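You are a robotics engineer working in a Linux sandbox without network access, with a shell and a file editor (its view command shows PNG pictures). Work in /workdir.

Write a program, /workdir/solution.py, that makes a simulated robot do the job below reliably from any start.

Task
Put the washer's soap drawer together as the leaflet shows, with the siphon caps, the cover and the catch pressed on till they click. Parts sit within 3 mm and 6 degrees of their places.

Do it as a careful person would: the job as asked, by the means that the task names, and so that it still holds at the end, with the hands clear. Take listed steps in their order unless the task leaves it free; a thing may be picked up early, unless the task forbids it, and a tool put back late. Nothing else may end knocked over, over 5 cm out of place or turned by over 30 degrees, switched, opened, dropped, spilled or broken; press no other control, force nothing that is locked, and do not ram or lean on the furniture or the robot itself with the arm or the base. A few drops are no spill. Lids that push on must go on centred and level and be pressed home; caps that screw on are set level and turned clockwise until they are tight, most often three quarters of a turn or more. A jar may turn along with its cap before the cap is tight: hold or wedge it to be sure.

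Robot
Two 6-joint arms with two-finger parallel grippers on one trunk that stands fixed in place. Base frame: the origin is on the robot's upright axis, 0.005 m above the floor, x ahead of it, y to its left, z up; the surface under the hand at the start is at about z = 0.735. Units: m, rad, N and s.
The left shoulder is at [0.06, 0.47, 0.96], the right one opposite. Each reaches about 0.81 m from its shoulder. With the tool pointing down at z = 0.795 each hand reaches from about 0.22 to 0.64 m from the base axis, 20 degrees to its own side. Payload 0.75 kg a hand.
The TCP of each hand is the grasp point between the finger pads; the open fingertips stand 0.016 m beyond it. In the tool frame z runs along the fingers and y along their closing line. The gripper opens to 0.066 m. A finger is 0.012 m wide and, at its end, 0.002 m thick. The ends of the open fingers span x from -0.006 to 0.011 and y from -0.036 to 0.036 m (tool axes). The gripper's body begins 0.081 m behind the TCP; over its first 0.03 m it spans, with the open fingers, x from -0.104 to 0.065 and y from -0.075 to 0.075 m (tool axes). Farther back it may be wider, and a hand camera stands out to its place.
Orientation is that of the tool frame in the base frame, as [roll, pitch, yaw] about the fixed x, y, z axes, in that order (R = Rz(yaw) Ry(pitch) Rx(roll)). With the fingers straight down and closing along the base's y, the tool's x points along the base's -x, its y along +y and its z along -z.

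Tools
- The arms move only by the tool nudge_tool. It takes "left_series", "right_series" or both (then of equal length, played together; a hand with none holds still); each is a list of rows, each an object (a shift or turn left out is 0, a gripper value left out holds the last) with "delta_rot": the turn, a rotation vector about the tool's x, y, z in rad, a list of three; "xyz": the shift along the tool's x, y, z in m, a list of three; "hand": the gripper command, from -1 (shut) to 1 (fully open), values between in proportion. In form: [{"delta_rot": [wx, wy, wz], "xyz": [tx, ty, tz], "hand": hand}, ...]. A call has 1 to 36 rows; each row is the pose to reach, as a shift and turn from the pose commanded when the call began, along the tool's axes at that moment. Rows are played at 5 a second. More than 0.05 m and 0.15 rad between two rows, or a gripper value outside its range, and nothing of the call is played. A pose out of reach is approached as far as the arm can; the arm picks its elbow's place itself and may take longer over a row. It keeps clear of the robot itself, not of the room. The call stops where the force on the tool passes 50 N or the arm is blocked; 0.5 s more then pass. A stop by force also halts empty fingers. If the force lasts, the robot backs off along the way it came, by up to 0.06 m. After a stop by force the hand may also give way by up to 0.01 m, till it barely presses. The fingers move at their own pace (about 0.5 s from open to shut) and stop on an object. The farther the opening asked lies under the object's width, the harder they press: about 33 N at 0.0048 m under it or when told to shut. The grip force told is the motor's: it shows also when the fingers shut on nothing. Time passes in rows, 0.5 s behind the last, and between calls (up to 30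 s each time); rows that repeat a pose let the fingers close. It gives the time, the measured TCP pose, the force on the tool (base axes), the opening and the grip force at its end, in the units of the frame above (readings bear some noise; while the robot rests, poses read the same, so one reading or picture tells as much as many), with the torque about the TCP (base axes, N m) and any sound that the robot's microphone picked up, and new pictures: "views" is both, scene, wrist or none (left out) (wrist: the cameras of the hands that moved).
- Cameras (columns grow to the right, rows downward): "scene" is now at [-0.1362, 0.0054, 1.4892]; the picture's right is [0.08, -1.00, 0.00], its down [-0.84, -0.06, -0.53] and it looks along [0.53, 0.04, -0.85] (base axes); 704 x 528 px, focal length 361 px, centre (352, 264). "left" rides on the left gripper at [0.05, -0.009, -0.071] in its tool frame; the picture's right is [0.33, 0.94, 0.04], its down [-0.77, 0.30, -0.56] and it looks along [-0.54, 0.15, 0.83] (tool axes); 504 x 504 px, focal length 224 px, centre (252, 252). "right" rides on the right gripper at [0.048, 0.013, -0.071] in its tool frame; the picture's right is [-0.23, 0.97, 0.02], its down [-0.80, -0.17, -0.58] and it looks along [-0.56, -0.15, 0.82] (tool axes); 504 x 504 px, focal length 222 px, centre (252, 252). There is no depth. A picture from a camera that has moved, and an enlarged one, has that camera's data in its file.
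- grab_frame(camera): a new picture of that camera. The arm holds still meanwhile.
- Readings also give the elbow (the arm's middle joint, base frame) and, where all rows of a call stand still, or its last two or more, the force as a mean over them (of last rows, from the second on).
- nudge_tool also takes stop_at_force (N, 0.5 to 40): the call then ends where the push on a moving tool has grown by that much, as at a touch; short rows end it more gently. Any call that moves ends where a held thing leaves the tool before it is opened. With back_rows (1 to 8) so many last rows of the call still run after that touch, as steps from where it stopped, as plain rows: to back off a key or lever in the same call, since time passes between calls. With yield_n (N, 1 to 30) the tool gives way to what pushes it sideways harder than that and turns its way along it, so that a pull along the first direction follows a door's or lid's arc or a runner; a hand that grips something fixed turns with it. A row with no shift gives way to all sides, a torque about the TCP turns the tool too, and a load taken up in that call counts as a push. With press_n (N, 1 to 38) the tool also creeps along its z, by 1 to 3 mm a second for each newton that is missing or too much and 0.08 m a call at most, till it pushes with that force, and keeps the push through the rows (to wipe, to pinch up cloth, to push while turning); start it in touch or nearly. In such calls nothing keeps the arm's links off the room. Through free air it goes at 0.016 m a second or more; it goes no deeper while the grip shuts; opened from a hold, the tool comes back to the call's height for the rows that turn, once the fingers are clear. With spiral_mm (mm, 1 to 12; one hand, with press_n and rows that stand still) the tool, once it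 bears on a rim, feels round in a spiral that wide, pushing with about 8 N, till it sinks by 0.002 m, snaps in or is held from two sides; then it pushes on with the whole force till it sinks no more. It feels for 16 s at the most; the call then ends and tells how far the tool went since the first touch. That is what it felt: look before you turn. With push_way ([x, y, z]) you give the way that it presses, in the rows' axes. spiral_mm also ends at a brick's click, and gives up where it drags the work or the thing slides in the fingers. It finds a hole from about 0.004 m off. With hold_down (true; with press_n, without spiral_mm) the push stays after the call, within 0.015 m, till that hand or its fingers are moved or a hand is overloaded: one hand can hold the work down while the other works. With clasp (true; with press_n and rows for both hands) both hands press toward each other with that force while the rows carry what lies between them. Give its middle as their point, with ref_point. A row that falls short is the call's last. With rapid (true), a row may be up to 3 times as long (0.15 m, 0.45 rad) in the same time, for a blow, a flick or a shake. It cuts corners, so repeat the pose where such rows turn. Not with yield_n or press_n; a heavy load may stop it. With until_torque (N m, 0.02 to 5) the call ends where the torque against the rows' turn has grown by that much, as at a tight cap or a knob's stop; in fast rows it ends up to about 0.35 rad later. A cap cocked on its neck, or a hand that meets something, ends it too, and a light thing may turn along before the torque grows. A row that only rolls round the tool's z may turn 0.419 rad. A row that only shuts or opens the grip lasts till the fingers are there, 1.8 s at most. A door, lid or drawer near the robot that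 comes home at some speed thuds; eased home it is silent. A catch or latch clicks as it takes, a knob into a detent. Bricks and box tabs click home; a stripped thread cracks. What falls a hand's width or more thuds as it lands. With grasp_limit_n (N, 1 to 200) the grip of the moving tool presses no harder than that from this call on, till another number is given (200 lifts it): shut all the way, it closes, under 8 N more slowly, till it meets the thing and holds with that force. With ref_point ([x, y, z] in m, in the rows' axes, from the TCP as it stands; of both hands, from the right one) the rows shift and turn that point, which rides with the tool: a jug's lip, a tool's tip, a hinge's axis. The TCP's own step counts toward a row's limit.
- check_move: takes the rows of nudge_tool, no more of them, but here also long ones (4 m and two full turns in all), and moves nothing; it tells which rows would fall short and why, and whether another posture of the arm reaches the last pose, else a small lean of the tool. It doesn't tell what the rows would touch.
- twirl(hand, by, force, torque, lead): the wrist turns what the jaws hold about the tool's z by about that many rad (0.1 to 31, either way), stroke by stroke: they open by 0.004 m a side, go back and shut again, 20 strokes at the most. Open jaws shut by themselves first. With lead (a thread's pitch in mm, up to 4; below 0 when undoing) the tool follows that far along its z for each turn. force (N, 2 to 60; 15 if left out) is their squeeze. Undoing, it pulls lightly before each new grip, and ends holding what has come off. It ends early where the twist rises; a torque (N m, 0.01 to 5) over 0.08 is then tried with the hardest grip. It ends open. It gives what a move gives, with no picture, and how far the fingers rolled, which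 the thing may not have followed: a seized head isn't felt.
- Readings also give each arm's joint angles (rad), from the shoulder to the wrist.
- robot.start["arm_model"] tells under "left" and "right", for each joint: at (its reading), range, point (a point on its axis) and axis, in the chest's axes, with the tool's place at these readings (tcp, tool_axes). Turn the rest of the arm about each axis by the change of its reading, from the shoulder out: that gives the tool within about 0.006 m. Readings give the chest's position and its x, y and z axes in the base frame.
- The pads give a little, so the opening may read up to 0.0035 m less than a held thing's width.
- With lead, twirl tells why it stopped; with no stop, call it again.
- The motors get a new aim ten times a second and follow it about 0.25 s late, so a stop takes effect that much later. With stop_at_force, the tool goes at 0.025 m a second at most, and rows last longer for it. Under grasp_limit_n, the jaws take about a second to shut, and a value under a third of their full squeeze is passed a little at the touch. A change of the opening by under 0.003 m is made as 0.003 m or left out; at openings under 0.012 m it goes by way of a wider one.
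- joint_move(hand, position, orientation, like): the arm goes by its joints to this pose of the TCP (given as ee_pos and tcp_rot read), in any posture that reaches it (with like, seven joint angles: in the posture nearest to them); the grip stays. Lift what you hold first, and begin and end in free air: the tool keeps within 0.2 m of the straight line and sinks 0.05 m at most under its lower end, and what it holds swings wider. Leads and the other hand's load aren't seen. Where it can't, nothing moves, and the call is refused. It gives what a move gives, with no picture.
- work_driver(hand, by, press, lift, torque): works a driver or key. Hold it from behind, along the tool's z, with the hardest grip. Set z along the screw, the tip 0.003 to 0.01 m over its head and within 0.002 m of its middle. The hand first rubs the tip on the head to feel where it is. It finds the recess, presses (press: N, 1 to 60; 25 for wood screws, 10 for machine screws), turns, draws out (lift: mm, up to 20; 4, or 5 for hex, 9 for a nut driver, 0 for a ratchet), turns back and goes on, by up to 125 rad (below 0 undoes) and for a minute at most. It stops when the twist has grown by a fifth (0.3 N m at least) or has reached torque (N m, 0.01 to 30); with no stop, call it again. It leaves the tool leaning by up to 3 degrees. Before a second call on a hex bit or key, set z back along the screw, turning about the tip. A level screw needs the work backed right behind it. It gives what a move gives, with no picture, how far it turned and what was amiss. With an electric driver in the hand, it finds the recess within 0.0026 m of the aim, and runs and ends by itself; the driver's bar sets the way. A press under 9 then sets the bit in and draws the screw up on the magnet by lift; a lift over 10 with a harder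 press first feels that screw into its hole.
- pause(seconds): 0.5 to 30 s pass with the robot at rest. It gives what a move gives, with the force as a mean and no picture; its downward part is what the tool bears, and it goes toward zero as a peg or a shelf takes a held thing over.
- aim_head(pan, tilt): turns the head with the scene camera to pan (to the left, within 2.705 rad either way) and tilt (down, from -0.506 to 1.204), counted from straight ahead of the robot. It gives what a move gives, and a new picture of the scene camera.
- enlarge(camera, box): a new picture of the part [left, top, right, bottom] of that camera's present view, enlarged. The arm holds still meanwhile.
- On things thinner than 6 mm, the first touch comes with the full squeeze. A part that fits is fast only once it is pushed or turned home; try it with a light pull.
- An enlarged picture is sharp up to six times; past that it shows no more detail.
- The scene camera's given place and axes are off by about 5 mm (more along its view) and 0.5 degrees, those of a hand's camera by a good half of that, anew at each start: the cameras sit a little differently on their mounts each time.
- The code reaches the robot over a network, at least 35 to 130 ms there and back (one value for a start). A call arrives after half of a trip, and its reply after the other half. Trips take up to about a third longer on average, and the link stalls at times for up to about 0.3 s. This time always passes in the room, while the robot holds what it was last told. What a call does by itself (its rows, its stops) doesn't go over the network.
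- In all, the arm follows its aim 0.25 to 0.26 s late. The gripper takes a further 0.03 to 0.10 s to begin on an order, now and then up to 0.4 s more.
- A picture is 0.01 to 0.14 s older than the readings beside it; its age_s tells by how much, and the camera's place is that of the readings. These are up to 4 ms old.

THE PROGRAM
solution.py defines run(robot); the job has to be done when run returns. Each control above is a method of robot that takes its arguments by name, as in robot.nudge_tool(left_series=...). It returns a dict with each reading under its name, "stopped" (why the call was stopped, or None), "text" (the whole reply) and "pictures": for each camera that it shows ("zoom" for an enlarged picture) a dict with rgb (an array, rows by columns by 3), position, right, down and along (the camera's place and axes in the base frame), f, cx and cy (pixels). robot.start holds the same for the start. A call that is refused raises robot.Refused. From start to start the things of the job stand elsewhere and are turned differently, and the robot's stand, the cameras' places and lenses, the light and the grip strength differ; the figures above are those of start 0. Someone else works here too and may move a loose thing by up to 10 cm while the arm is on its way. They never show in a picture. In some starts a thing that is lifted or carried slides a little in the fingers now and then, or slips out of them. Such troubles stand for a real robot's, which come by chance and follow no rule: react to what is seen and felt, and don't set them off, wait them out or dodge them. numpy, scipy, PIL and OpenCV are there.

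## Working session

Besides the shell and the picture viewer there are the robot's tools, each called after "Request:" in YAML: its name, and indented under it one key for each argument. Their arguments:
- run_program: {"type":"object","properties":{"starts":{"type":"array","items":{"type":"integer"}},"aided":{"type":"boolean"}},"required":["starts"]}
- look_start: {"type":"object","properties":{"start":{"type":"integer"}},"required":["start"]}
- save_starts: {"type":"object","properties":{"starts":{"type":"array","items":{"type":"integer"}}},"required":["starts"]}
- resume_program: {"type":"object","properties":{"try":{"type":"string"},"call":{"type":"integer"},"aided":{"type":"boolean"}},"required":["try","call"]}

Start 0 reads:
clock: 0.0
left_ee_pos: [0.3187, 0.1523, 1.0311]
left_tcp_rot: [3.129, -0.009, 3.138]
left_ft_force: [-0.1, 0.0, 0.6]
left_wrist_torque: [0.01, -0.03, -0.04]
left_gripper_width: 0.0661
left_grasp_force: 0.1
left_joint angles: [0.888, 0.183, 0.0, 1.433, 0.0, 1.541, 0.883]
left_elbow: [0.1308, 0.3819, 1.2441]
right_ee_pos: [0.3203, -0.1476, 1.0131]
right_tcp_rot: [-3.13, -0.009, -3.136]
right_ft_force: [0.3, -0.3, -1.4]
right_wrist_torque: [0.0, 0.01, 0.0]
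right_gripper_width: 0.0661
right_grasp_force: 0.1
right_joint angles: [0.892, 0.204, 0.0, 1.464, 0.0, 1.491, 0.887]
right_elbow: [0.135, -0.377, 1.242]
chest position: [0.0001, -0.0, 0.96]
chest axes: [[1.0, 0.0, 0.0], [0.0, 1.0, 0.0], [0.0, 0.0, 1.0]]
head pan, tilt: [0.077, 1.009]
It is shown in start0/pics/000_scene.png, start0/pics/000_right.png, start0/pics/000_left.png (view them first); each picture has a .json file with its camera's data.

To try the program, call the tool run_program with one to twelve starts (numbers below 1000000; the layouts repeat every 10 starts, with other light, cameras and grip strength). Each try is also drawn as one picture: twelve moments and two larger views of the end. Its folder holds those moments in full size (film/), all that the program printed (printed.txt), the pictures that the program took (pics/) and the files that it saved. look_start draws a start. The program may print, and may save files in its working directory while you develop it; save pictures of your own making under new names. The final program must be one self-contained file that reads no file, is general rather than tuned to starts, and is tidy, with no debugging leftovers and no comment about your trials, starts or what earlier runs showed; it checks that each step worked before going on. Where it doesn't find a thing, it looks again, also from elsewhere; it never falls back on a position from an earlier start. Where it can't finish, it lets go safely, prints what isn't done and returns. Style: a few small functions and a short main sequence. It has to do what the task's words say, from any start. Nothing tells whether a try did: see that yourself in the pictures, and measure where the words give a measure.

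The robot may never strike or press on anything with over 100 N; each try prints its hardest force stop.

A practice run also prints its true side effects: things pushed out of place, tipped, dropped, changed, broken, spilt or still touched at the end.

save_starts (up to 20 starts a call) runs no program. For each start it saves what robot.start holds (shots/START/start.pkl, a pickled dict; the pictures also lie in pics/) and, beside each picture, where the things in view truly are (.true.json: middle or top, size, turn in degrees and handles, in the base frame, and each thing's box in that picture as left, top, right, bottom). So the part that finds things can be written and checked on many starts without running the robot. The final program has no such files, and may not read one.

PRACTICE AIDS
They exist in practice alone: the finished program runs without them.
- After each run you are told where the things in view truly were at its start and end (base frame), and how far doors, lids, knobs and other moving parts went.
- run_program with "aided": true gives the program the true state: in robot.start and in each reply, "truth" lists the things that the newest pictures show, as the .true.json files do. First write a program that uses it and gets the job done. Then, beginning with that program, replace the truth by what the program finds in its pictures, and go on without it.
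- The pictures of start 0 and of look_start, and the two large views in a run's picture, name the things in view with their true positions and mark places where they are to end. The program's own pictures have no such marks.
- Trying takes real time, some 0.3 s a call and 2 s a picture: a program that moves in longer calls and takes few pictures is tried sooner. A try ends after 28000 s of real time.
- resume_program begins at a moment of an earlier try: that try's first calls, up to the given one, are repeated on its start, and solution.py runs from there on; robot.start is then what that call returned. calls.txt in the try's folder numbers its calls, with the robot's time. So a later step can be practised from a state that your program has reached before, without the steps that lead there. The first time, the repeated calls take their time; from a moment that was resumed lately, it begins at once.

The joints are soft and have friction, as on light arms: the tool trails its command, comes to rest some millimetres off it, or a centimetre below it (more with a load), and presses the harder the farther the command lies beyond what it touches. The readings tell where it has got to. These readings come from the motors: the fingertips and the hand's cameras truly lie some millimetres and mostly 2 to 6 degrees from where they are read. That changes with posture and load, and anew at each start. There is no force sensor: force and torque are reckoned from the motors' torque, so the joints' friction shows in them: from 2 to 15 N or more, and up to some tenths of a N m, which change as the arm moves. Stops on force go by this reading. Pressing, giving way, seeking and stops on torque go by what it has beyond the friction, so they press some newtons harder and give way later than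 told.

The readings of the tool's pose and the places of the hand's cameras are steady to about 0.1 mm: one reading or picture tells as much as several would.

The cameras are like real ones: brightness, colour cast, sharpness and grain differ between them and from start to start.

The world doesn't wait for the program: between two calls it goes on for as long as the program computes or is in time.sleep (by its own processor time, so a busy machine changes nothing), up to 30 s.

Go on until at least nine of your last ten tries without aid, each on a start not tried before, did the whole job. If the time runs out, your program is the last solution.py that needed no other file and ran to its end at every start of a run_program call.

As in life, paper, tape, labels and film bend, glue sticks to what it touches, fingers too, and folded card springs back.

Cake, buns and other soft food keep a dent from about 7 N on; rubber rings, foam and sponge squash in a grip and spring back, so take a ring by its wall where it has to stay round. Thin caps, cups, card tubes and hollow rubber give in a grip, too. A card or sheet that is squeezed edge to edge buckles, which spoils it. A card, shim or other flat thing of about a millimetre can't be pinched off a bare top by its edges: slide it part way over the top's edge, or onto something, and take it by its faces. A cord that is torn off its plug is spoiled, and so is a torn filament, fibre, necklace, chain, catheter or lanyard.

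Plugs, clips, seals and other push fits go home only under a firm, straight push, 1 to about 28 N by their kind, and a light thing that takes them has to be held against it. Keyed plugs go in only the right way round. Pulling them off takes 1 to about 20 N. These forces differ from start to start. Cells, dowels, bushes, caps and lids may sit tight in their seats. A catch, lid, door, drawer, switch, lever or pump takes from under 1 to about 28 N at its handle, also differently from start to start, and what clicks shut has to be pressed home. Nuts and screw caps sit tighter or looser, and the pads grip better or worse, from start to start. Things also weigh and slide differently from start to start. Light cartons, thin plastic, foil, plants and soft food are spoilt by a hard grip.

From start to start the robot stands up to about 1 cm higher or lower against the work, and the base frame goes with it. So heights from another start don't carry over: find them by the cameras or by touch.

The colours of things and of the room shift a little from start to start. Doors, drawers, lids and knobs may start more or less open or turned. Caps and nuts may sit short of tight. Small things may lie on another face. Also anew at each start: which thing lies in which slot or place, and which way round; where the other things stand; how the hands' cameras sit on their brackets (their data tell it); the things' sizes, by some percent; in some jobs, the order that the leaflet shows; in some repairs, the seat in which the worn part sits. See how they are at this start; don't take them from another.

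```bash
cd /workdir; ls -laR . | head -50; cat start0/pics/*.json; nproc; free -g; python3 -c "import cv2, scipy, numpy; print(cv2.__version__, scipy.__version__, numpy.__version__)"
```

```text
.:
total 16
drwxr-xr-x  4 agent agent 4096 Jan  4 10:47 .
drwxr-xr-x 22 root  root  4096 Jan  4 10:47 ..
drwxr-xr-x  2 agent agent 4096 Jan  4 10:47 pics
drwxr-xr-x  3 agent agent 4096 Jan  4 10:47 start0

./pics:
total 8
drwxr-xr-x 2 agent agent 4096 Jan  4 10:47 .
drwxr-xr-x 4 agent agent 4096 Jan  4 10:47 ..

./start0:
total 12
drwxr-xr-x 3 agent agent 4096 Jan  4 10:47 .
drwxr-xr-x 4 agent agent 4096 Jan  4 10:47 ..
drwxr-xr-x 2 agent agent 4096 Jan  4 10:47 pics

./start0/pics:
total 1180
drwxr-xr-x 2 agent agent   4096 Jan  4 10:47 .
drwxr-xr-x 3 agent agent   4096 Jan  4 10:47 ..
-rw-r--r-- 1 agent agent    199 Jan  1  1970 000_left.json
-rw-r--r-- 1 agent agent 316794 Jan  1  1970 000_left.png
-rw-r--r-- 1 agent agent    198 Jan  1  1970 000_right.json
-rw-r--r-- 1 agent agent 338490 Jan  1  1970 000_right.png
-rw-r--r-- 1 agent agent    197 Jan  1  1970 000_scene.json
-rw-r--r-- 1 agent agent 525699 Jan  1  1970 000_scene.png
{"position": [0.2692, 0.1429, 1.1036], "right": [-0.3293, 0.9437, -0.0291], "down": [0.7798, 0.2892, 0.5553], "along": [0.5324, 0.1602, -0.8312], "f": 224.4, "cx": 252.0, "cy": 252.0, "age_s": 0.104}{"position": [0.2743, -0.1341, 1.0856], "right": [0.2199, 0.9748, -0.0363], "down": [0.8037, -0.16, 0.5732], "along": [0.553, -0.1552, -0.8186], "f": 221.8, "cx": 252.0, "cy": 252.0, "age_s": 0.116}{"position": [-0.1362, 0.0054, 1.4892], "right": [0.0761, -0.9971, 0.0], "down": [-0.8436, -0.0644, -0.5331], "along": [0.5316, 0.0406, -0.846], "f": 361.3, "cx": 352.0, "cy": 264.0, "age_s": 0.12}2
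               total        used        free      shared  buff/cache   available
Mem:               3           0           3           0           0           3
Swap:              0           0           0
4.12.0 1.16.1 2.3.5
```

View /workdir/start0/pics/000_scene.png

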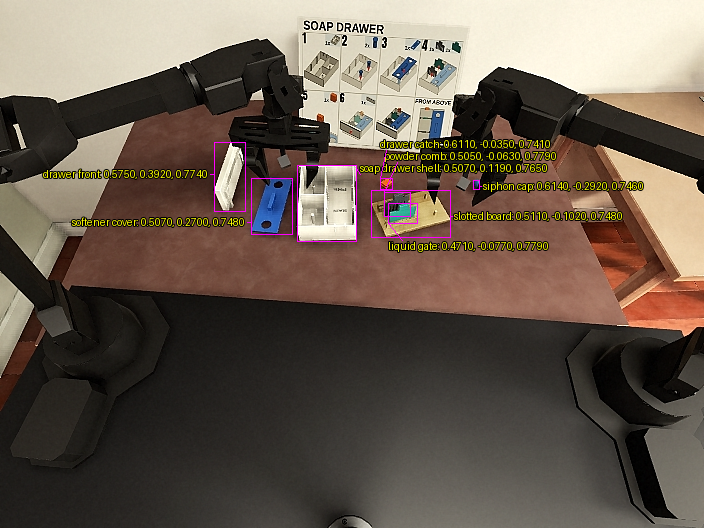

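View /workdir/start0/pics/000_right.png

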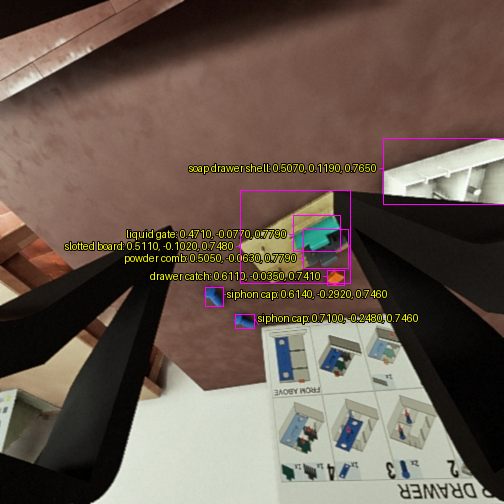

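View /workdir/start0/pics/000_left.png

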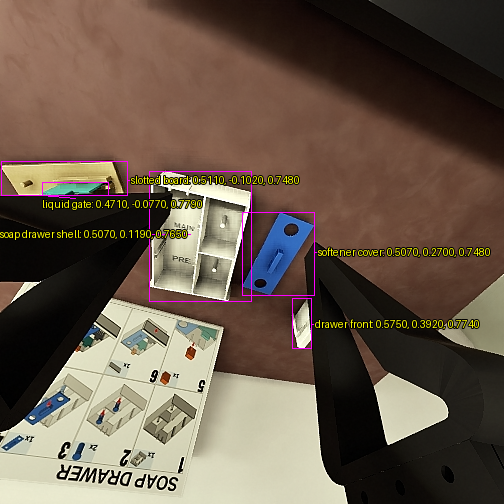

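Request:
save_starts:
  starts: [0,1,2,3,4,5,6,7,8,9,10,11,12,13,14,15,16,17,18,19]

```text
shots/0: start.pkl, pics/000_scene.true.json, pics/000_right.true.json, pics/000_left.true.json
shots/1: start.pkl, pics/000_scene.true.json, pics/000_right.true.json, pics/000_left.true.json
shots/2: start.pkl, pics/000_scene.true.json, pics/000_right.true.json, pics/000_left.true.json
shots/3: start.pkl, pics/000_scene.true.json, pics/000_right.true.json, pics/000_left.true.json
shots/4: start.pkl, pics/000_scene.true.json, pics/000_right.true.json, pics/000_left.true.json
shots/5: start.pkl, pics/000_scene.true.json, pics/000_right.true.json, pics/000_left.true.json
shots/6: start.pkl, pics/000_scene.true.json, pics/000_right.true.json, pics/000_left.true.json
shots/7: start.pkl, pics/000_scene.true.json, pics/000_right.true.json, pics/000_left.true.json
shots/8: start.pkl, pics/000_scene.true.json, pics/000_right.true.json, pics/000_left.true.json
shots/9: start.pkl, pics/000_scene.true.json, pics/000_right.true.json, pics/000_left.true.json
shots/10: start.pkl, pics/000_scene.true.json, pics/000_right.true.json, pics/000_left.true.json
shots/11: start.pkl, pics/000_scene.true.json, pics/000_right.true.json, pics/000_left.true.json
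shots/12: start.pkl, pics/000_scene.true.json, pics/000_right.true.json, pics/000_left.true.json
shots/13: start.pkl, pics/000_scene.true.json, pics/000_right.true.json, pics/000_left.true.json
shots/14: start.pkl, pics/000_scene.true.json, pics/000_right.true.json, pics/000_left.true.json
shots/15: start.pkl, pics/000_scene.true.json, pics/000_right.true.json, pics/000_left.true.json
shots/16: start.pkl, pics/000_scene.true.json, pics/000_right.true.json, pics/000_left.true.json
shots/17: start.pkl, pics/000_scene.true.json, pics/000_right.true.json, pics/000_left.true.json
shots/18: start.pkl, pics/000_scene.true.json, pics/000_right.true.json, pics/000_left.true.json
shots/19: start.pkl, pics/000_scene.true.json, pics/000_right.true.json, pics/000_left.true.json
```

```bash
cd /workdir; ls shots shots/0 shots/0/pics; cat shots/0/pics/*scene*.true.json; python3 -c "
import pickle
d=pickle.load(open('shots/0/start.pkl','rb'))
for k,v in d.items():
    if k!='pictures': print(k,':',v)
print({k:{a:(b if a!='rgb' else b.shape) for a,b in v.items()} for k,v in d['pictures'].items()})
"; pip list 2>/dev/null
```

```text
shots:
0
1
10
11
12
13
14
15
16
17
18
19
2
3
4
5
6
7
8
9

shots/0:
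pics
start.pkl

shots/0/pics:
000_left.json
000_left.png
000_left.true.json
000_right.json
000_right.png
000_right.true.json
000_scene.json
000_scene.png
000_scene.true.json
{"time_s": 0.0, "things": [{"name": "soap drawer shell", "centre": [0.507, 0.119, 0.765], "size": [0.159, 0.213, 0.059], "yaw": 96.0, "tilt": 0, "foot_top_z": [0.735, 0.794], "box": [297, 165, 356, 241]}, {"name": "liquid gate", "centre": [0.471, -0.077, 0.779], "size": [0.071, 0.008, 0.069], "yaw": 112.0, "tilt": 0, "foot_top_z": [0.745, 0.813], "box": [388, 203, 417, 223]}, {"name": "powder comb", "centre": [0.505, -0.063, 0.779], "size": [0.071, 0.008, 0.069], "yaw": 121.0, "tilt": 0, "foot_top_z": [0.745, 0.813], "box": [384, 192, 410, 216]}, {"name": "drawer front", "centre": [0.575, 0.392, 0.774], "size": [0.191, 0.025, 0.078], "yaw": -178.0, "tilt": 0, "foot_top_z": [0.735, 0.813], "box": [214, 142, 245, 211]}, {"name": "siphon cap", "centre": [0.614, -0.292, 0.746], "size": [0.025, 0.025, 0.044], "yaw": -49.0, "tilt": 85, "foot_top_z": [0.729, 0.762], "box": [473, 180, 479, 189]}, {"name": "siphon cap", "centre": [0.71, -0.248, 0.746], "size": [0.025, 0.025, 0.044], "yaw": -24.0, "tilt": 85, "foot_top_z": [0.729, 0.762]}, {"name": "softener cover", "centre": [0.507, 0.27, 0.748], "size": [0.068, 0.191, 0.025], "yaw": -92.0, "tilt": 0, "foot_top_z": [0.735, 0.76], "box": [251, 178, 292, 234]}, {"name": "drawer catch", "centre": [0.611, -0.035, 0.741], "size": [0.021, 0.012, 0.027], "yaw": 48.0, "tilt": 90, "foot_top_z": [0.735, 0.748], "box": [380, 178, 392, 189]}, {"name": "slotted board", "centre": [0.511, -0.102, 0.748], "size": [0.182, 0.115, 0.025], "yaw": -68.0, "tilt": 0, "foot_top_z": [0.735, 0.76], "box": [371, 190, 450, 237]}]}stopped : None
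text : clock: 0.0
left_ee_pos: [0.3187, 0.1523, 1.0311]
left_tcp_rot: [3.129, -0.009, 3.138]
left_ft_force: [-0.1, 0.0, 0.6]
left_wrist_torque: [0.01, -0.03, -0.04]
left_gripper_width: 0.0661
left_grasp_force: 0.1
left_joint angles: [0.888, 0.183, 0.0, 1.433, 0.0, 1.541, 0.883]
left_elbow: [0.1308, 0.3819, 1.2441]
right_ee_pos: [0.3203, -0.1476, 1.0131]
right_tcp_rot: [-3.13, -0.009, -3.136]
right_ft_force: [0.3, -0.3, -1.4]
right_wrist_torque: [0.0, 0.01, 0.0]
right_gripper_width: 0.0661
right_grasp_force: 0.1
right_joint angles: [0.892, 0.204, 0.0, 1.464, 0.0, 1.491, 0.887]
right_elbow: [0.135, -0.377, 1.242]
chest position: [0.0001, -0.0, 0.96]
chest axes: [[1.0, 0.0, 0.0], [0.0, 1.0, 0.0], [0.0, 0.0, 1.0]]
head pan, tilt: [0.077, 1.009]
clock : 0.0
left_ee_pos : [0.3187, 0.1523, 1.0311]
left_tcp_rot : [3.129, -0.009, 3.138]
left_ft_force : [-0.1, 0.0, 0.6]
left_wrist_torque : [0.01, -0.03, -0.04]
left_gripper_width : 0.0661
left_grasp_force : 0.1
left_joint angles : [0.888, 0.183, 0.0, 1.433, 0.0, 1.541, 0.883]
left_elbow : [0.1308, 0.3819, 1.2441]
right_ee_pos : [0.3203, -0.1476, 1.0131]
right_tcp_rot : [-3.13, -0.009, -3.136]
right_ft_force : [0.3, -0.3, -1.4]
right_wrist_torque : [0.0, 0.01, 0.0]
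right_gripper_width : 0.0661
right_grasp_force : 0.1
right_joint angles : [0.892, 0.204, 0.0, 1.464, 0.0, 1.491, 0.887]
right_elbow : [0.135, -0.377, 1.242]
chest position : [0.0001, -0.0, 0.96]
chest axes : [[1.0, 0.0, 0.0], [0.0, 1.0, 0.0], [0.0, 0.0, 1.0]]
head pan, tilt : [0.077, 1.009]
arm_model : {'left': {'at': [0.8875, 0.18326, 0.0, 1.43222, -0.00017, 1.542, 0.88244], 'range': [[-3.05433, 3.05433], [-1.81514, 1.22173], [0.0, 0.0], [0.03491, 3.10669], [-3.05433, 3.05433], [-1.8326, 2.19911], [-3.05433, 3.05433]], 'point': [[0.06, 0.47, -0.0481], [0.06, 0.47, 0.0], [0.06, 0.47, 0.0], [0.1315, 0.3822, 0.2841], [0.2576, 0.2272, 0.2752], [0.3207, 0.1498, 0.2707], [0.3197, 0.1511, 0.1659]], 'axis': [[0.0, 0.0, -1.0], [0.7755, 0.6313, 0.0], [0.0, 0.0, 0.0], [0.7755, 0.6313, 0.0], [-0.6307, 0.7747, 0.0448], [0.7755, 0.6313, 0.0002], [0.0099, -0.0126, 0.9999]], 'slides': [False, False, False, False, False, False, False], 'tcp': [0.3188, 0.1523, 0.071], 'tool_axes': [[-1.0, 0.0041, 0.0092], [0.0043, 0.9999, 0.0125], [-0.0091, 0.0126, -0.9999]]}, 'right': {'at': [0.89186, 0.20351, 0.0, 1.46363, -0.00035, 1.48999, 0.88628], 'range': [[-3.05433, 3.05433], [-1.81514, 1.22173], [0.0, 0.0], [0.03491, 3.10669], [-3.05433, 3.05433], [-1.8326, 2.19911], [-3.05433, 3.05433]], 'point': [[0.06, -0.47, -0.048], [0.06, -0.47, 0.0], [0.06, -0.47, 0.0], [0.1347, -0.3774, 0.2818], [0.2597, -0.2225, 0.2625], [0.3222, -0.145, 0.2529], [0.3212, -0.1463, 0.1482]], 'axis': [[0.0, 0.0, 1.0], [-0.7783, 0.6279, 0.0], [0.0, 0.0, 0.0], [-0.7783, 0.6279, 0.0], [0.625, 0.7747, -0.0962], [-0.7783, 0.6279, -0.0003], [-0.0095, -0.0123, -0.9999]], 'slides': [False, False, False, False, False, False, False], 'tcp': [0.3204, -0.1475, 0.0532], 'tool_axes': [[-1.0, -0.0048, 0.0088], [-0.0049, 0.9999, -0.0123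], [-0.0087, -0.0123, -0.9999]]}}
{'scene': {'position': array([-0.1362,  0.0054,  1.4892]), 'right': array([ 0.0761, -0.9971,  0.    ]), 'down': array([-0.8436, -0.0644, -0.5331]), 'along': array([ 0.5316,  0.0406, -0.846 ]), 'f': 361.3, 'cx': 352.0, 'cy': 264.0, 'age_s': 0.12, 'rgb': (528, 704, 3)}, 'right': {'position': array([ 0.2743, -0.1341,  1.0856]), 'right': array([ 0.2199,  0.9748, -0.0363]), 'down': array([ 0.8037, -0.16  ,  0.5732]), 'along': array([ 0.553 , -0.1552, -0.8186]), 'f': 221.8, 'cx': 252.0, 'cy': 252.0, 'age_s': 0.116, 'rgb': (504, 504, 3)}, 'left': {'position': array([0.2692, 0.1429, 1.1036]), 'right': array([-0.3293,  0.9437, -0.0291]), 'down': array([0.7798, 0.2892, 0.5553]), 'along': array([ 0.5324,  0.1602, -0.8312]), 'f': 224.4, 'cx': 252.0, 'cy': 252.0, 'age_s': 0.104, 'rgb': (504, 504, 3)}}
```

```bash
cd /workdir; cat > /tmp/m.py <<'E'
import json,pickle,numpy as np
from PIL import Image
for s in range(20):
    T={}
    for c in ['scene','left','right']:
        for t in json.load(open(f'shots/{s}/pics/000_{c}.true.json'))['things']:
            T[(t['name'],tuple(t['centre']))]=t
    print(s)
    for k in sorted(T):
        t=T[k]; print('   ',t['name'],t['centre'],t['size'],t['yaw'],t['tilt'],t['foot_top_z'], {a:b for a,b in t.items() if a not in('name','centre','size','yaw','tilt','foot_top_z','box')})
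ims=[pickle.load(open(f'shots/{s}/start.pkl','rb'))['pictures']['scene']['rgb'][:340] for s in range(12)]
Image.fromarray(np.vstack([np.hstack(ims[i:i+3]) for i in range(0,12,3)])).save('/tmp/m.png')
E
python3 /tmp/m.py; python3 -m pip list 2>/dev/null; which gcc g++
```

```text
0
    drawer catch [0.611, -0.035, 0.741] [0.021, 0.012, 0.027] 48.0 90 [0.735, 0.748] {}
    drawer front [0.575, 0.392, 0.774] [0.191, 0.025, 0.078] -178.0 0 [0.735, 0.813] {}
    liquid gate [0.471, -0.077, 0.779] [0.071, 0.008, 0.069] 112.0 0 [0.745, 0.813] {}
    powder comb [0.505, -0.063, 0.779] [0.071, 0.008, 0.069] 121.0 0 [0.745, 0.813] {}
    siphon cap [0.614, -0.292, 0.746] [0.025, 0.025, 0.044] -49.0 85 [0.729, 0.762] {}
    siphon cap [0.71, -0.248, 0.746] [0.025, 0.025, 0.044] -24.0 85 [0.729, 0.762] {}
    slotted board [0.511, -0.102, 0.748] [0.182, 0.115, 0.025] -68.0 0 [0.735, 0.76] {}
    soap drawer shell [0.507, 0.119, 0.765] [0.159, 0.213, 0.059] 96.0 0 [0.735, 0.794] {}
    softener cover [0.507, 0.27, 0.748] [0.068, 0.191, 0.025] -92.0 0 [0.735, 0.76] {}
1
    drawer catch [0.578, -0.259, 0.741] [0.023, 0.014, 0.029] -49.0 90 [0.734, 0.747] {}
    drawer front [0.577, 0.315, 0.777] [0.21, 0.027, 0.086] 89.0 0 [0.734, 0.82] {}
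    liquid gate [0.443, -0.232, 0.782] [0.078, 0.008, 0.075] 91.0 0 [0.744, 0.82] {}
    powder comb [0.47, -0.258, 0.782] [0.078, 0.008, 0.075] 85.0 0 [0.744, 0.82] {}
    siphon cap [0.497, -0.474, 0.745] [0.027, 0.027, 0.048] -66.0 85 [0.724, 0.767] {}
    siphon cap [0.665, -0.33, 0.745] [0.027, 0.027, 0.048] 46.0 85 [0.728, 0.763] {}
    slotted board [0.46, -0.296, 0.747] [0.199, 0.126, 0.027] -90.0 0 [0.734, 0.761] {}
    soap drawer shell [0.475, -0.082, 0.766] [0.174, 0.234, 0.065] 92.0 0 [0.734, 0.799] {}
    softener cover [0.474, 0.117, 0.747] [0.075, 0.21, 0.027] -111.0 0 [0.734, 0.761] {}
2
    drawer catch [0.644, -0.123, 0.748] [0.024, 0.014, 0.03] -175.0 90 [0.741, 0.755] {}
    drawer front [0.67, 0.178, 0.785] [0.215, 0.028, 0.088] -97.0 0 [0.741, 0.829] {}
    liquid gate [0.409, -0.236, 0.79] [0.08, 0.009, 0.078] 85.0 0 [0.751, 0.829] {}
    powder comb [0.469, -0.249, 0.79] [0.08, 0.009, 0.078] 89.0 0 [0.751, 0.829] {}
    siphon cap [0.511, -0.321, 0.761] [0.028, 0.028, 0.05] 88.0 90 [0.743, 0.778] {}
    siphon cap [0.617, -0.357, 0.752] [0.028, 0.028, 0.05] -99.0 84 [0.732, 0.772] {}
    slotted board [0.455, -0.291, 0.755] [0.205, 0.129, 0.028] -93.0 0 [0.741, 0.769] {}
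    soap drawer shell [0.482, -0.026, 0.774] [0.179, 0.24, 0.067] 94.0 0 [0.741, 0.807] {}
    softener cover [0.406, 0.126, 0.755] [0.077, 0.215, 0.028] 95.0 0 [0.741, 0.769] {}
3
    drawer catch [0.533, -0.277, 0.74] [0.023, 0.014, 0.03] 113.0 90 [0.733, 0.747] {}
    drawer front [0.597, 0.518, 0.776] [0.212, 0.028, 0.087] 18.0 0 [0.733, 0.82] {}
    liquid gate [0.459, -0.048, 0.782] [0.079, 0.008, 0.076] 109.0 0 [0.744, 0.82] {}
    powder comb [0.418, -0.072, 0.782] [0.079, 0.008, 0.076] 96.0 0 [0.744, 0.82] {}
    siphon cap [0.405, -0.292, 0.744] [0.028, 0.028, 0.049] 17.0 84 [0.725, 0.764] {}
    siphon cap [0.721, -0.205, 0.744] [0.028, 0.028, 0.049] -46.0 84 [0.725, 0.764] {}
    slotted board [0.454, -0.111, 0.747] [0.202, 0.127, 0.028] -84.0 0 [0.733, 0.761] {}
    soap drawer shell [0.419, 0.102, 0.766] [0.176, 0.237, 0.066] -81.0 0 [0.733, 0.799] {}
    softener cover [0.661, 0.262, 0.747] [0.076, 0.212, 0.028] 73.0 0 [0.733, 0.761] {}
4
    drawer catch [0.607, -0.111, 0.753] [0.022, 0.013, 0.029] 102.0 90 [0.746, 0.76] {}
    drawer front [0.602, 0.305, 0.788] [0.204, 0.027, 0.084] 108.0 0 [0.746, 0.83] {}
    liquid gate [0.431, -0.17, 0.793] [0.075, 0.008, 0.073] 108.0 0 [0.756, 0.83] {}
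    powder comb [0.471, -0.147, 0.793] [0.075, 0.008, 0.073] 115.0 0 [0.756, 0.83] {}
    siphon cap [0.405, -0.263, 0.762] [0.026, 0.026, 0.047] -112.0 71 [0.74, 0.785] {}
    siphon cap [0.427, -0.064, 0.757] [0.026, 0.026, 0.047] -104.0 84 [0.739, 0.776] {}
    slotted board [0.46, -0.197, 0.76] [0.194, 0.122, 0.026] -65.0 0 [0.746, 0.773] {}
    soap drawer shell [0.421, 0.024, 0.778] [0.169, 0.227, 0.063] 88.0 0 [0.746, 0.809] {}
    softener cover [0.457, 0.323, 0.76] [0.073, 0.204, 0.026] -30.0 0 [0.746, 0.773] {}
5
    drawer catch [0.633, -0.168, 0.75] [0.021, 0.012, 0.026] 170.0 90 [0.743, 0.756] {}
    drawer front [0.528, 0.296, 0.782] [0.187, 0.024, 0.076] 83.0 0 [0.743, 0.82] {}
    liquid gate [0.338, -0.315, 0.786] [0.069, 0.007, 0.067] -85.0 0 [0.753, 0.82] {}
    powder comb [0.413, -0.303, 0.786] [0.069, 0.007, 0.067] 96.0 0 [0.753, 0.82] {}
    siphon cap [0.588, -0.413, 0.754] [0.024, 0.024, 0.043] -20.0 85 [0.738, 0.769] {}
    siphon cap [0.595, -0.256, 0.754] [0.024, 0.024, 0.043] 12.0 85 [0.736, 0.772] {}
    slotted board [0.389, -0.343, 0.756] [0.177, 0.112, 0.024] -84.0 0 [0.743, 0.768] {}
    soap drawer shell [0.5, -0.073, 0.772] [0.155, 0.208, 0.058] 68.0 0 [0.743, 0.801] {}
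    softener cover [0.565, 0.095, 0.756] [0.067, 0.187, 0.024] -108.0 0 [0.743, 0.768] {}
6
    drawer catch [0.502, -0.446, 0.738] [0.021, 0.013, 0.027] -171.0 90 [0.732, 0.745] {}
    drawer front [0.665, 0.26, 0.772] [0.193, 0.025, 0.079] 77.0 0 [0.732, 0.811] {}
    liquid gate [0.456, -0.308, 0.777] [0.071, 0.008, 0.07] 98.0 0 [0.742, 0.811] {}
    powder comb [0.494, -0.284, 0.777] [0.071, 0.008, 0.07] 87.0 0 [0.742, 0.811] {}
    siphon cap [0.385, -0.334, 0.743] [0.025, 0.025, 0.044] -124.0 84 [0.725, 0.761] {}
    siphon cap [0.589, -0.284, 0.743] [0.025, 0.025, 0.044] -141.0 84 [0.725, 0.761] {}
    slotted board [0.5, -0.325, 0.745] [0.183, 0.116, 0.025] -83.0 0 [0.732, 0.757] {}
    soap drawer shell [0.486, -0.011, 0.762] [0.16, 0.215, 0.06] -1.0 0 [0.732, 0.792] {}
    softener cover [0.489, 0.296, 0.745] [0.069, 0.193, 0.025] 138.0 0 [0.732, 0.757] {}
7
    drawer catch [0.599, 0.19, 0.755] [0.023, 0.014, 0.029] 114.0 90 [0.748, 0.762] {}
    drawer front [0.464, 0.357, 0.791] [0.209, 0.027, 0.086] 150.0 0 [0.748, 0.834] {}
    liquid gate [0.544, -0.208, 0.796] [0.077, 0.008, 0.075] 44.0 0 [0.759, 0.834] {}
    powder comb [0.58, -0.234, 0.796] [0.077, 0.008, 0.075] 33.0 0 [0.759, 0.834] {}
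    siphon cap [0.573, -0.32, 0.766] [0.027, 0.027, 0.048] -34.0 103 [0.745, 0.787] {}
    siphon cap [0.654, -0.185, 0.76] [0.027, 0.027, 0.048] 49.0 85 [0.742, 0.777] {}
    slotted board [0.536, -0.259, 0.762] [0.198, 0.125, 0.027] -136.0 0 [0.748, 0.775] {}
    soap drawer shell [0.549, -0.011, 0.781] [0.173, 0.233, 0.065] 69.0 0 [0.748, 0.813] {}
    softener cover [0.401, 0.153, 0.762] [0.075, 0.209, 0.027] 93.0 0 [0.748, 0.775] {}
8
    drawer catch [0.398, -0.222, 0.745] [0.023, 0.014, 0.03] 129.0 90 [0.738, 0.751] {}
    drawer front [0.432, 0.297, 0.781] [0.212, 0.028, 0.087] 15.0 0 [0.738, 0.824] {}
    liquid gate [0.485, -0.208, 0.786] [0.078, 0.008, 0.076] 101.0 0 [0.748, 0.824] {}
    powder comb [0.523, -0.202, 0.786] [0.078, 0.008, 0.076] 99.0 0 [0.748, 0.824] {}
    siphon cap [0.415, -0.276, 0.749] [0.028, 0.028, 0.049] -175.0 85 [0.729, 0.77] {}
    siphon cap [0.582, -0.093, 0.749] [0.028, 0.028, 0.049] 45.0 85 [0.729, 0.77] {}
    slotted board [0.524, -0.243, 0.751] [0.201, 0.127, 0.028] -79.0 0 [0.738, 0.765] {}
    soap drawer shell [0.548, 0.033, 0.771] [0.176, 0.236, 0.066] 95.0 0 [0.738, 0.803] {}
    softener cover [0.522, 0.171, 0.751] [0.076, 0.212, 0.028] -84.0 0 [0.738, 0.765] {}
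9
    drawer front [0.624, 0.291, 0.784] [0.208, 0.027, 0.085] 7.0 0 [0.741, 0.827] {}
    liquid gate [0.544, -0.312, 0.789] [0.077, 0.008, 0.075] 80.0 0 [0.752, 0.827] {}
    powder comb [0.605, -0.323, 0.789] [0.077, 0.008, 0.075] 80.0 0 [0.752, 0.827] {}
    siphon cap [0.423, -0.464, 0.753] [0.027, 0.027, 0.048] -48.0 85 [0.732, 0.773] {}
    siphon cap [0.637, -0.164, 0.753] [0.027, 0.027, 0.048] 22.0 84 [0.733, 0.772] {}
    slotted board [0.567, -0.358, 0.755] [0.198, 0.125, 0.027] -100.0 0 [0.741, 0.768] {}
    soap drawer shell [0.438, -0.07, 0.774] [0.173, 0.232, 0.065] 91.0 0 [0.741, 0.806] {}
    softener cover [0.444, 0.092, 0.755] [0.075, 0.208, 0.027] -92.0 0 [0.741, 0.768] {}
10
    drawer catch [0.611, -0.035, 0.741] [0.021, 0.012, 0.027] 48.0 90 [0.735, 0.748] {}
    drawer front [0.575, 0.392, 0.774] [0.191, 0.025, 0.078] -178.0 0 [0.735, 0.813] {}
    liquid gate [0.471, -0.077, 0.779] [0.071, 0.008, 0.069] 112.0 0 [0.745, 0.813] {}
    powder comb [0.505, -0.063, 0.779] [0.071, 0.008, 0.069] 121.0 0 [0.745, 0.813] {}
    siphon cap [0.618, -0.292, 0.746] [0.025, 0.025, 0.044] -55.0 84 [0.729, 0.762] {}
    siphon cap [0.705, -0.252, 0.746] [0.025, 0.025, 0.044] -24.0 85 [0.729, 0.762] {}
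    slotted board [0.511, -0.102, 0.748] [0.182, 0.115, 0.025] -68.0 0 [0.735, 0.76] {}
    soap drawer shell [0.507, 0.119, 0.765] [0.159, 0.213, 0.059] 96.0 0 [0.735, 0.794] {}
    softener cover [0.507, 0.27, 0.748] [0.068, 0.191, 0.025] -92.0 0 [0.735, 0.76] {}
11
    drawer catch [0.578, -0.259, 0.741] [0.023, 0.014, 0.029] -49.0 90 [0.734, 0.747] {}
    drawer front [0.577, 0.315, 0.777] [0.21, 0.027, 0.086] 89.0 0 [0.734, 0.82] {}
    liquid gate [0.443, -0.232, 0.782] [0.078, 0.008, 0.075] 91.0 0 [0.744, 0.82] {}
    powder comb [0.47, -0.258, 0.782] [0.078, 0.008, 0.075] 85.0 0 [0.744, 0.82] {}
    siphon cap [0.507, -0.5, 0.745] [0.027, 0.027, 0.048] 152.0 85 [0.728, 0.763] {}
    siphon cap [0.668, -0.332, 0.745] [0.027, 0.027, 0.048] 35.0 84 [0.726, 0.765] {}
    slotted board [0.46, -0.296, 0.747] [0.199, 0.126, 0.027] -90.0 0 [0.734, 0.761] {}
    soap drawer shell [0.475, -0.082, 0.766] [0.174, 0.234, 0.065] 92.0 0 [0.734, 0.799] {}
    softener cover [0.474, 0.117, 0.747] [0.075, 0.21, 0.027] -111.0 0 [0.734, 0.761] {}
12
    drawer catch [0.644, -0.123, 0.748] [0.024, 0.014, 0.03] -175.0 90 [0.741, 0.755] {}
    drawer front [0.669, 0.178, 0.785] [0.215, 0.028, 0.088] -97.0 0 [0.741, 0.829] {}
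    liquid gate [0.409, -0.236, 0.79] [0.08, 0.009, 0.078] 85.0 0 [0.751, 0.829] {}
    powder comb [0.469, -0.249, 0.79] [0.08, 0.009, 0.078] 89.0 0 [0.751, 0.829] {}
    siphon cap [0.511, -0.321, 0.761] [0.028, 0.028, 0.05] 88.0 90 [0.743, 0.778] {}
    siphon cap [0.619, -0.355, 0.752] [0.028, 0.028, 0.05] -87.0 85 [0.734, 0.771] {}
    slotted board [0.455, -0.291, 0.755] [0.205, 0.129, 0.028] -93.0 0 [0.741, 0.769] {}
    soap drawer shell [0.482, -0.026, 0.774] [0.179, 0.24, 0.067] 94.0 0 [0.741, 0.807] {}
    softener cover [0.406, 0.126, 0.755] [0.077, 0.215, 0.028] 95.0 0 [0.741, 0.769] {}
13
    drawer catch [0.533, -0.277, 0.74] [0.023, 0.014, 0.03] 113.0 90 [0.733, 0.747] {}
    drawer front [0.597, 0.518, 0.776] [0.212, 0.028, 0.087] 18.0 0 [0.733, 0.82] {}
    liquid gate [0.459, -0.048, 0.782] [0.079, 0.008, 0.076] 109.0 0 [0.744, 0.82] {}
    powder comb [0.418, -0.072, 0.782] [0.079, 0.008, 0.076] 96.0 0 [0.744, 0.82] {}
    siphon cap [0.381, -0.298, 0.744] [0.028, 0.028, 0.049] 25.0 84 [0.723, 0.766] {}
    siphon cap [0.725, -0.205, 0.745] [0.028, 0.028, 0.049] -52.0 85 [0.724, 0.765] {}
    slotted board [0.454, -0.111, 0.747] [0.202, 0.127, 0.028] -84.0 0 [0.733, 0.761] {}
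    soap drawer shell [0.419, 0.102, 0.766] [0.176, 0.237, 0.066] -81.0 0 [0.733, 0.799] {}
    softener cover [0.661, 0.262, 0.747] [0.076, 0.212, 0.028] 73.0 0 [0.733, 0.761] {}
14
    drawer catch [0.607, -0.111, 0.753] [0.022, 0.013, 0.029] 102.0 90 [0.746, 0.76] {}
    drawer front [0.602, 0.304, 0.788] [0.204, 0.027, 0.084] 108.0 0 [0.746, 0.83] {}
    liquid gate [0.431, -0.17, 0.793] [0.075, 0.008, 0.073] 108.0 0 [0.756, 0.83] {}
    powder comb [0.471, -0.147, 0.793] [0.075, 0.008, 0.073] 115.0 0 [0.756, 0.83] {}
    siphon cap [0.404, -0.264, 0.762] [0.026, 0.026, 0.047] -109.0 71 [0.74, 0.785] {}
    siphon cap [0.423, -0.064, 0.757] [0.026, 0.026, 0.047] -103.0 84 [0.738, 0.776] {}
    slotted board [0.46, -0.197, 0.76] [0.194, 0.122, 0.026] -65.0 0 [0.746, 0.773] {}
    soap drawer shell [0.421, 0.024, 0.778] [0.169, 0.227, 0.063] 88.0 0 [0.746, 0.809] {}
    softener cover [0.457, 0.322, 0.76] [0.073, 0.204, 0.026] -30.0 0 [0.746, 0.773] {}
15
    drawer catch [0.633, -0.168, 0.75] [0.021, 0.012, 0.026] 170.0 90 [0.743, 0.756] {}
    drawer front [0.528, 0.296, 0.782] [0.187, 0.024, 0.076] 83.0 0 [0.743, 0.82] {}
    liquid gate [0.338, -0.315, 0.786] [0.069, 0.007, 0.067] -85.0 0 [0.753, 0.82] {}
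    powder comb [0.413, -0.303, 0.786] [0.069, 0.007, 0.067] 96.0 0 [0.753, 0.82] {}
    siphon cap [0.584, -0.416, 0.754] [0.024, 0.024, 0.043] -20.0 85 [0.738, 0.769] {}
    siphon cap [0.592, -0.253, 0.754] [0.024, 0.024, 0.043] 6.0 84 [0.736, 0.771] {}
    slotted board [0.389, -0.343, 0.756] [0.177, 0.112, 0.024] -84.0 0 [0.743, 0.768] {}
    soap drawer shell [0.5, -0.073, 0.772] [0.155, 0.208, 0.058] 68.0 0 [0.743, 0.801] {}
    softener cover [0.565, 0.095, 0.756] [0.067, 0.187, 0.024] -108.0 0 [0.743, 0.768] {}
16
    drawer catch [0.502, -0.447, 0.738] [0.021, 0.013, 0.027] -171.0 90 [0.732, 0.745] {}
    drawer front [0.665, 0.259, 0.772] [0.193, 0.025, 0.079] 77.0 0 [0.732, 0.811] {}
    liquid gate [0.456, -0.308, 0.777] [0.071, 0.008, 0.07] 98.0 0 [0.742, 0.811] {}
    powder comb [0.494, -0.285, 0.777] [0.071, 0.008, 0.07] 87.0 0 [0.742, 0.811] {}
    siphon cap [0.385, -0.335, 0.743] [0.025, 0.025, 0.044] -124.0 84 [0.725, 0.761] {}
    siphon cap [0.596, -0.29, 0.743] [0.025, 0.025, 0.044] -141.0 84 [0.725, 0.761] {}
    slotted board [0.5, -0.325, 0.745] [0.183, 0.116, 0.025] -83.0 0 [0.732, 0.757] {}
    soap drawer shell [0.486, -0.012, 0.762] [0.16, 0.215, 0.06] -1.0 0 [0.732, 0.792] {}
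    softener cover [0.49, 0.295, 0.745] [0.069, 0.193, 0.025] 138.0 0 [0.732, 0.757] {}
17
    drawer catch [0.599, 0.19, 0.755] [0.023, 0.014, 0.029] 114.0 90 [0.748, 0.762] {}
    drawer front [0.464, 0.357, 0.791] [0.209, 0.027, 0.086] 150.0 0 [0.748, 0.834] {}
    liquid gate [0.544, -0.208, 0.796] [0.077, 0.008, 0.075] 44.0 0 [0.759, 0.834] {}
    powder comb [0.58, -0.233, 0.796] [0.077, 0.008, 0.075] 33.0 0 [0.759, 0.834] {}
    siphon cap [0.583, -0.374, 0.76] [0.027, 0.027, 0.048] 85.0 84 [0.738, 0.781] {}
    siphon cap [0.65, -0.175, 0.76] [0.027, 0.027, 0.048] 49.0 85 [0.742, 0.777] {}
    slotted board [0.536, -0.259, 0.762] [0.198, 0.125, 0.027] -136.0 0 [0.748, 0.775] {}
    soap drawer shell [0.549, -0.011, 0.781] [0.173, 0.233, 0.065] 69.0 0 [0.748, 0.813] {}
    softener cover [0.401, 0.153, 0.762] [0.075, 0.209, 0.027] 93.0 0 [0.748, 0.775] {}
18
    drawer catch [0.398, -0.222, 0.745] [0.023, 0.014, 0.03] 129.0 90 [0.738, 0.751] {}
    drawer front [0.432, 0.297, 0.781] [0.212, 0.028, 0.087] 15.0 0 [0.738, 0.824] {}
    liquid gate [0.484, -0.208, 0.786] [0.078, 0.008, 0.076] 101.0 0 [0.748, 0.824] {}
    powder comb [0.523, -0.202, 0.786] [0.078, 0.008, 0.076] 99.0 0 [0.748, 0.824] {}
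    siphon cap [0.416, -0.278, 0.749] [0.028, 0.028, 0.049] -175.0 85 [0.729, 0.77] {}
    siphon cap [0.584, -0.099, 0.749] [0.028, 0.028, 0.049] 51.0 84 [0.729, 0.769] {}
    slotted board [0.524, -0.244, 0.751] [0.201, 0.127, 0.028] -79.0 0 [0.738, 0.765] {}
    soap drawer shell [0.548, 0.033, 0.771] [0.176, 0.236, 0.066] 95.0 0 [0.738, 0.803] {}
    softener cover [0.522, 0.171, 0.751] [0.076, 0.212, 0.028] -84.0 0 [0.738, 0.765] {}
19
    drawer front [0.624, 0.291, 0.784] [0.208, 0.027, 0.085] 7.0 0 [0.741, 0.827] {}
    liquid gate [0.544, -0.311, 0.789] [0.077, 0.008, 0.075] 80.0 0 [0.752, 0.827] {}
    powder comb [0.606, -0.323, 0.789] [0.077, 0.008, 0.075] 80.0 0 [0.752, 0.827] {}
    siphon cap [0.425, -0.458, 0.753] [0.027, 0.027, 0.048] -54.0 84 [0.733, 0.772] {}
    siphon cap [0.636, -0.158, 0.753] [0.027, 0.027, 0.048] 22.0 84 [0.733, 0.772] {}
    slotted board [0.567, -0.358, 0.755] [0.198, 0.125, 0.027] -100.0 0 [0.741, 0.768] {}
    soap drawer shell [0.438, -0.07, 0.774] [0.173, 0.232, 0.065] 91.0 0 [0.741, 0.806] {}
    softener cover [0.444, 0.092, 0.755] [0.075, 0.208, 0.027] -92.0 0 [0.741, 0.768] {}which: no gcc in (/usr/local/sbin:/usr/local/bin:/usr/sbin:/usr/bin:/sbin:/bin)
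which: no g++ in (/usr/local/sbin:/usr/local/bin:/usr/sbin:/usr/bin:/sbin:/bin)
```

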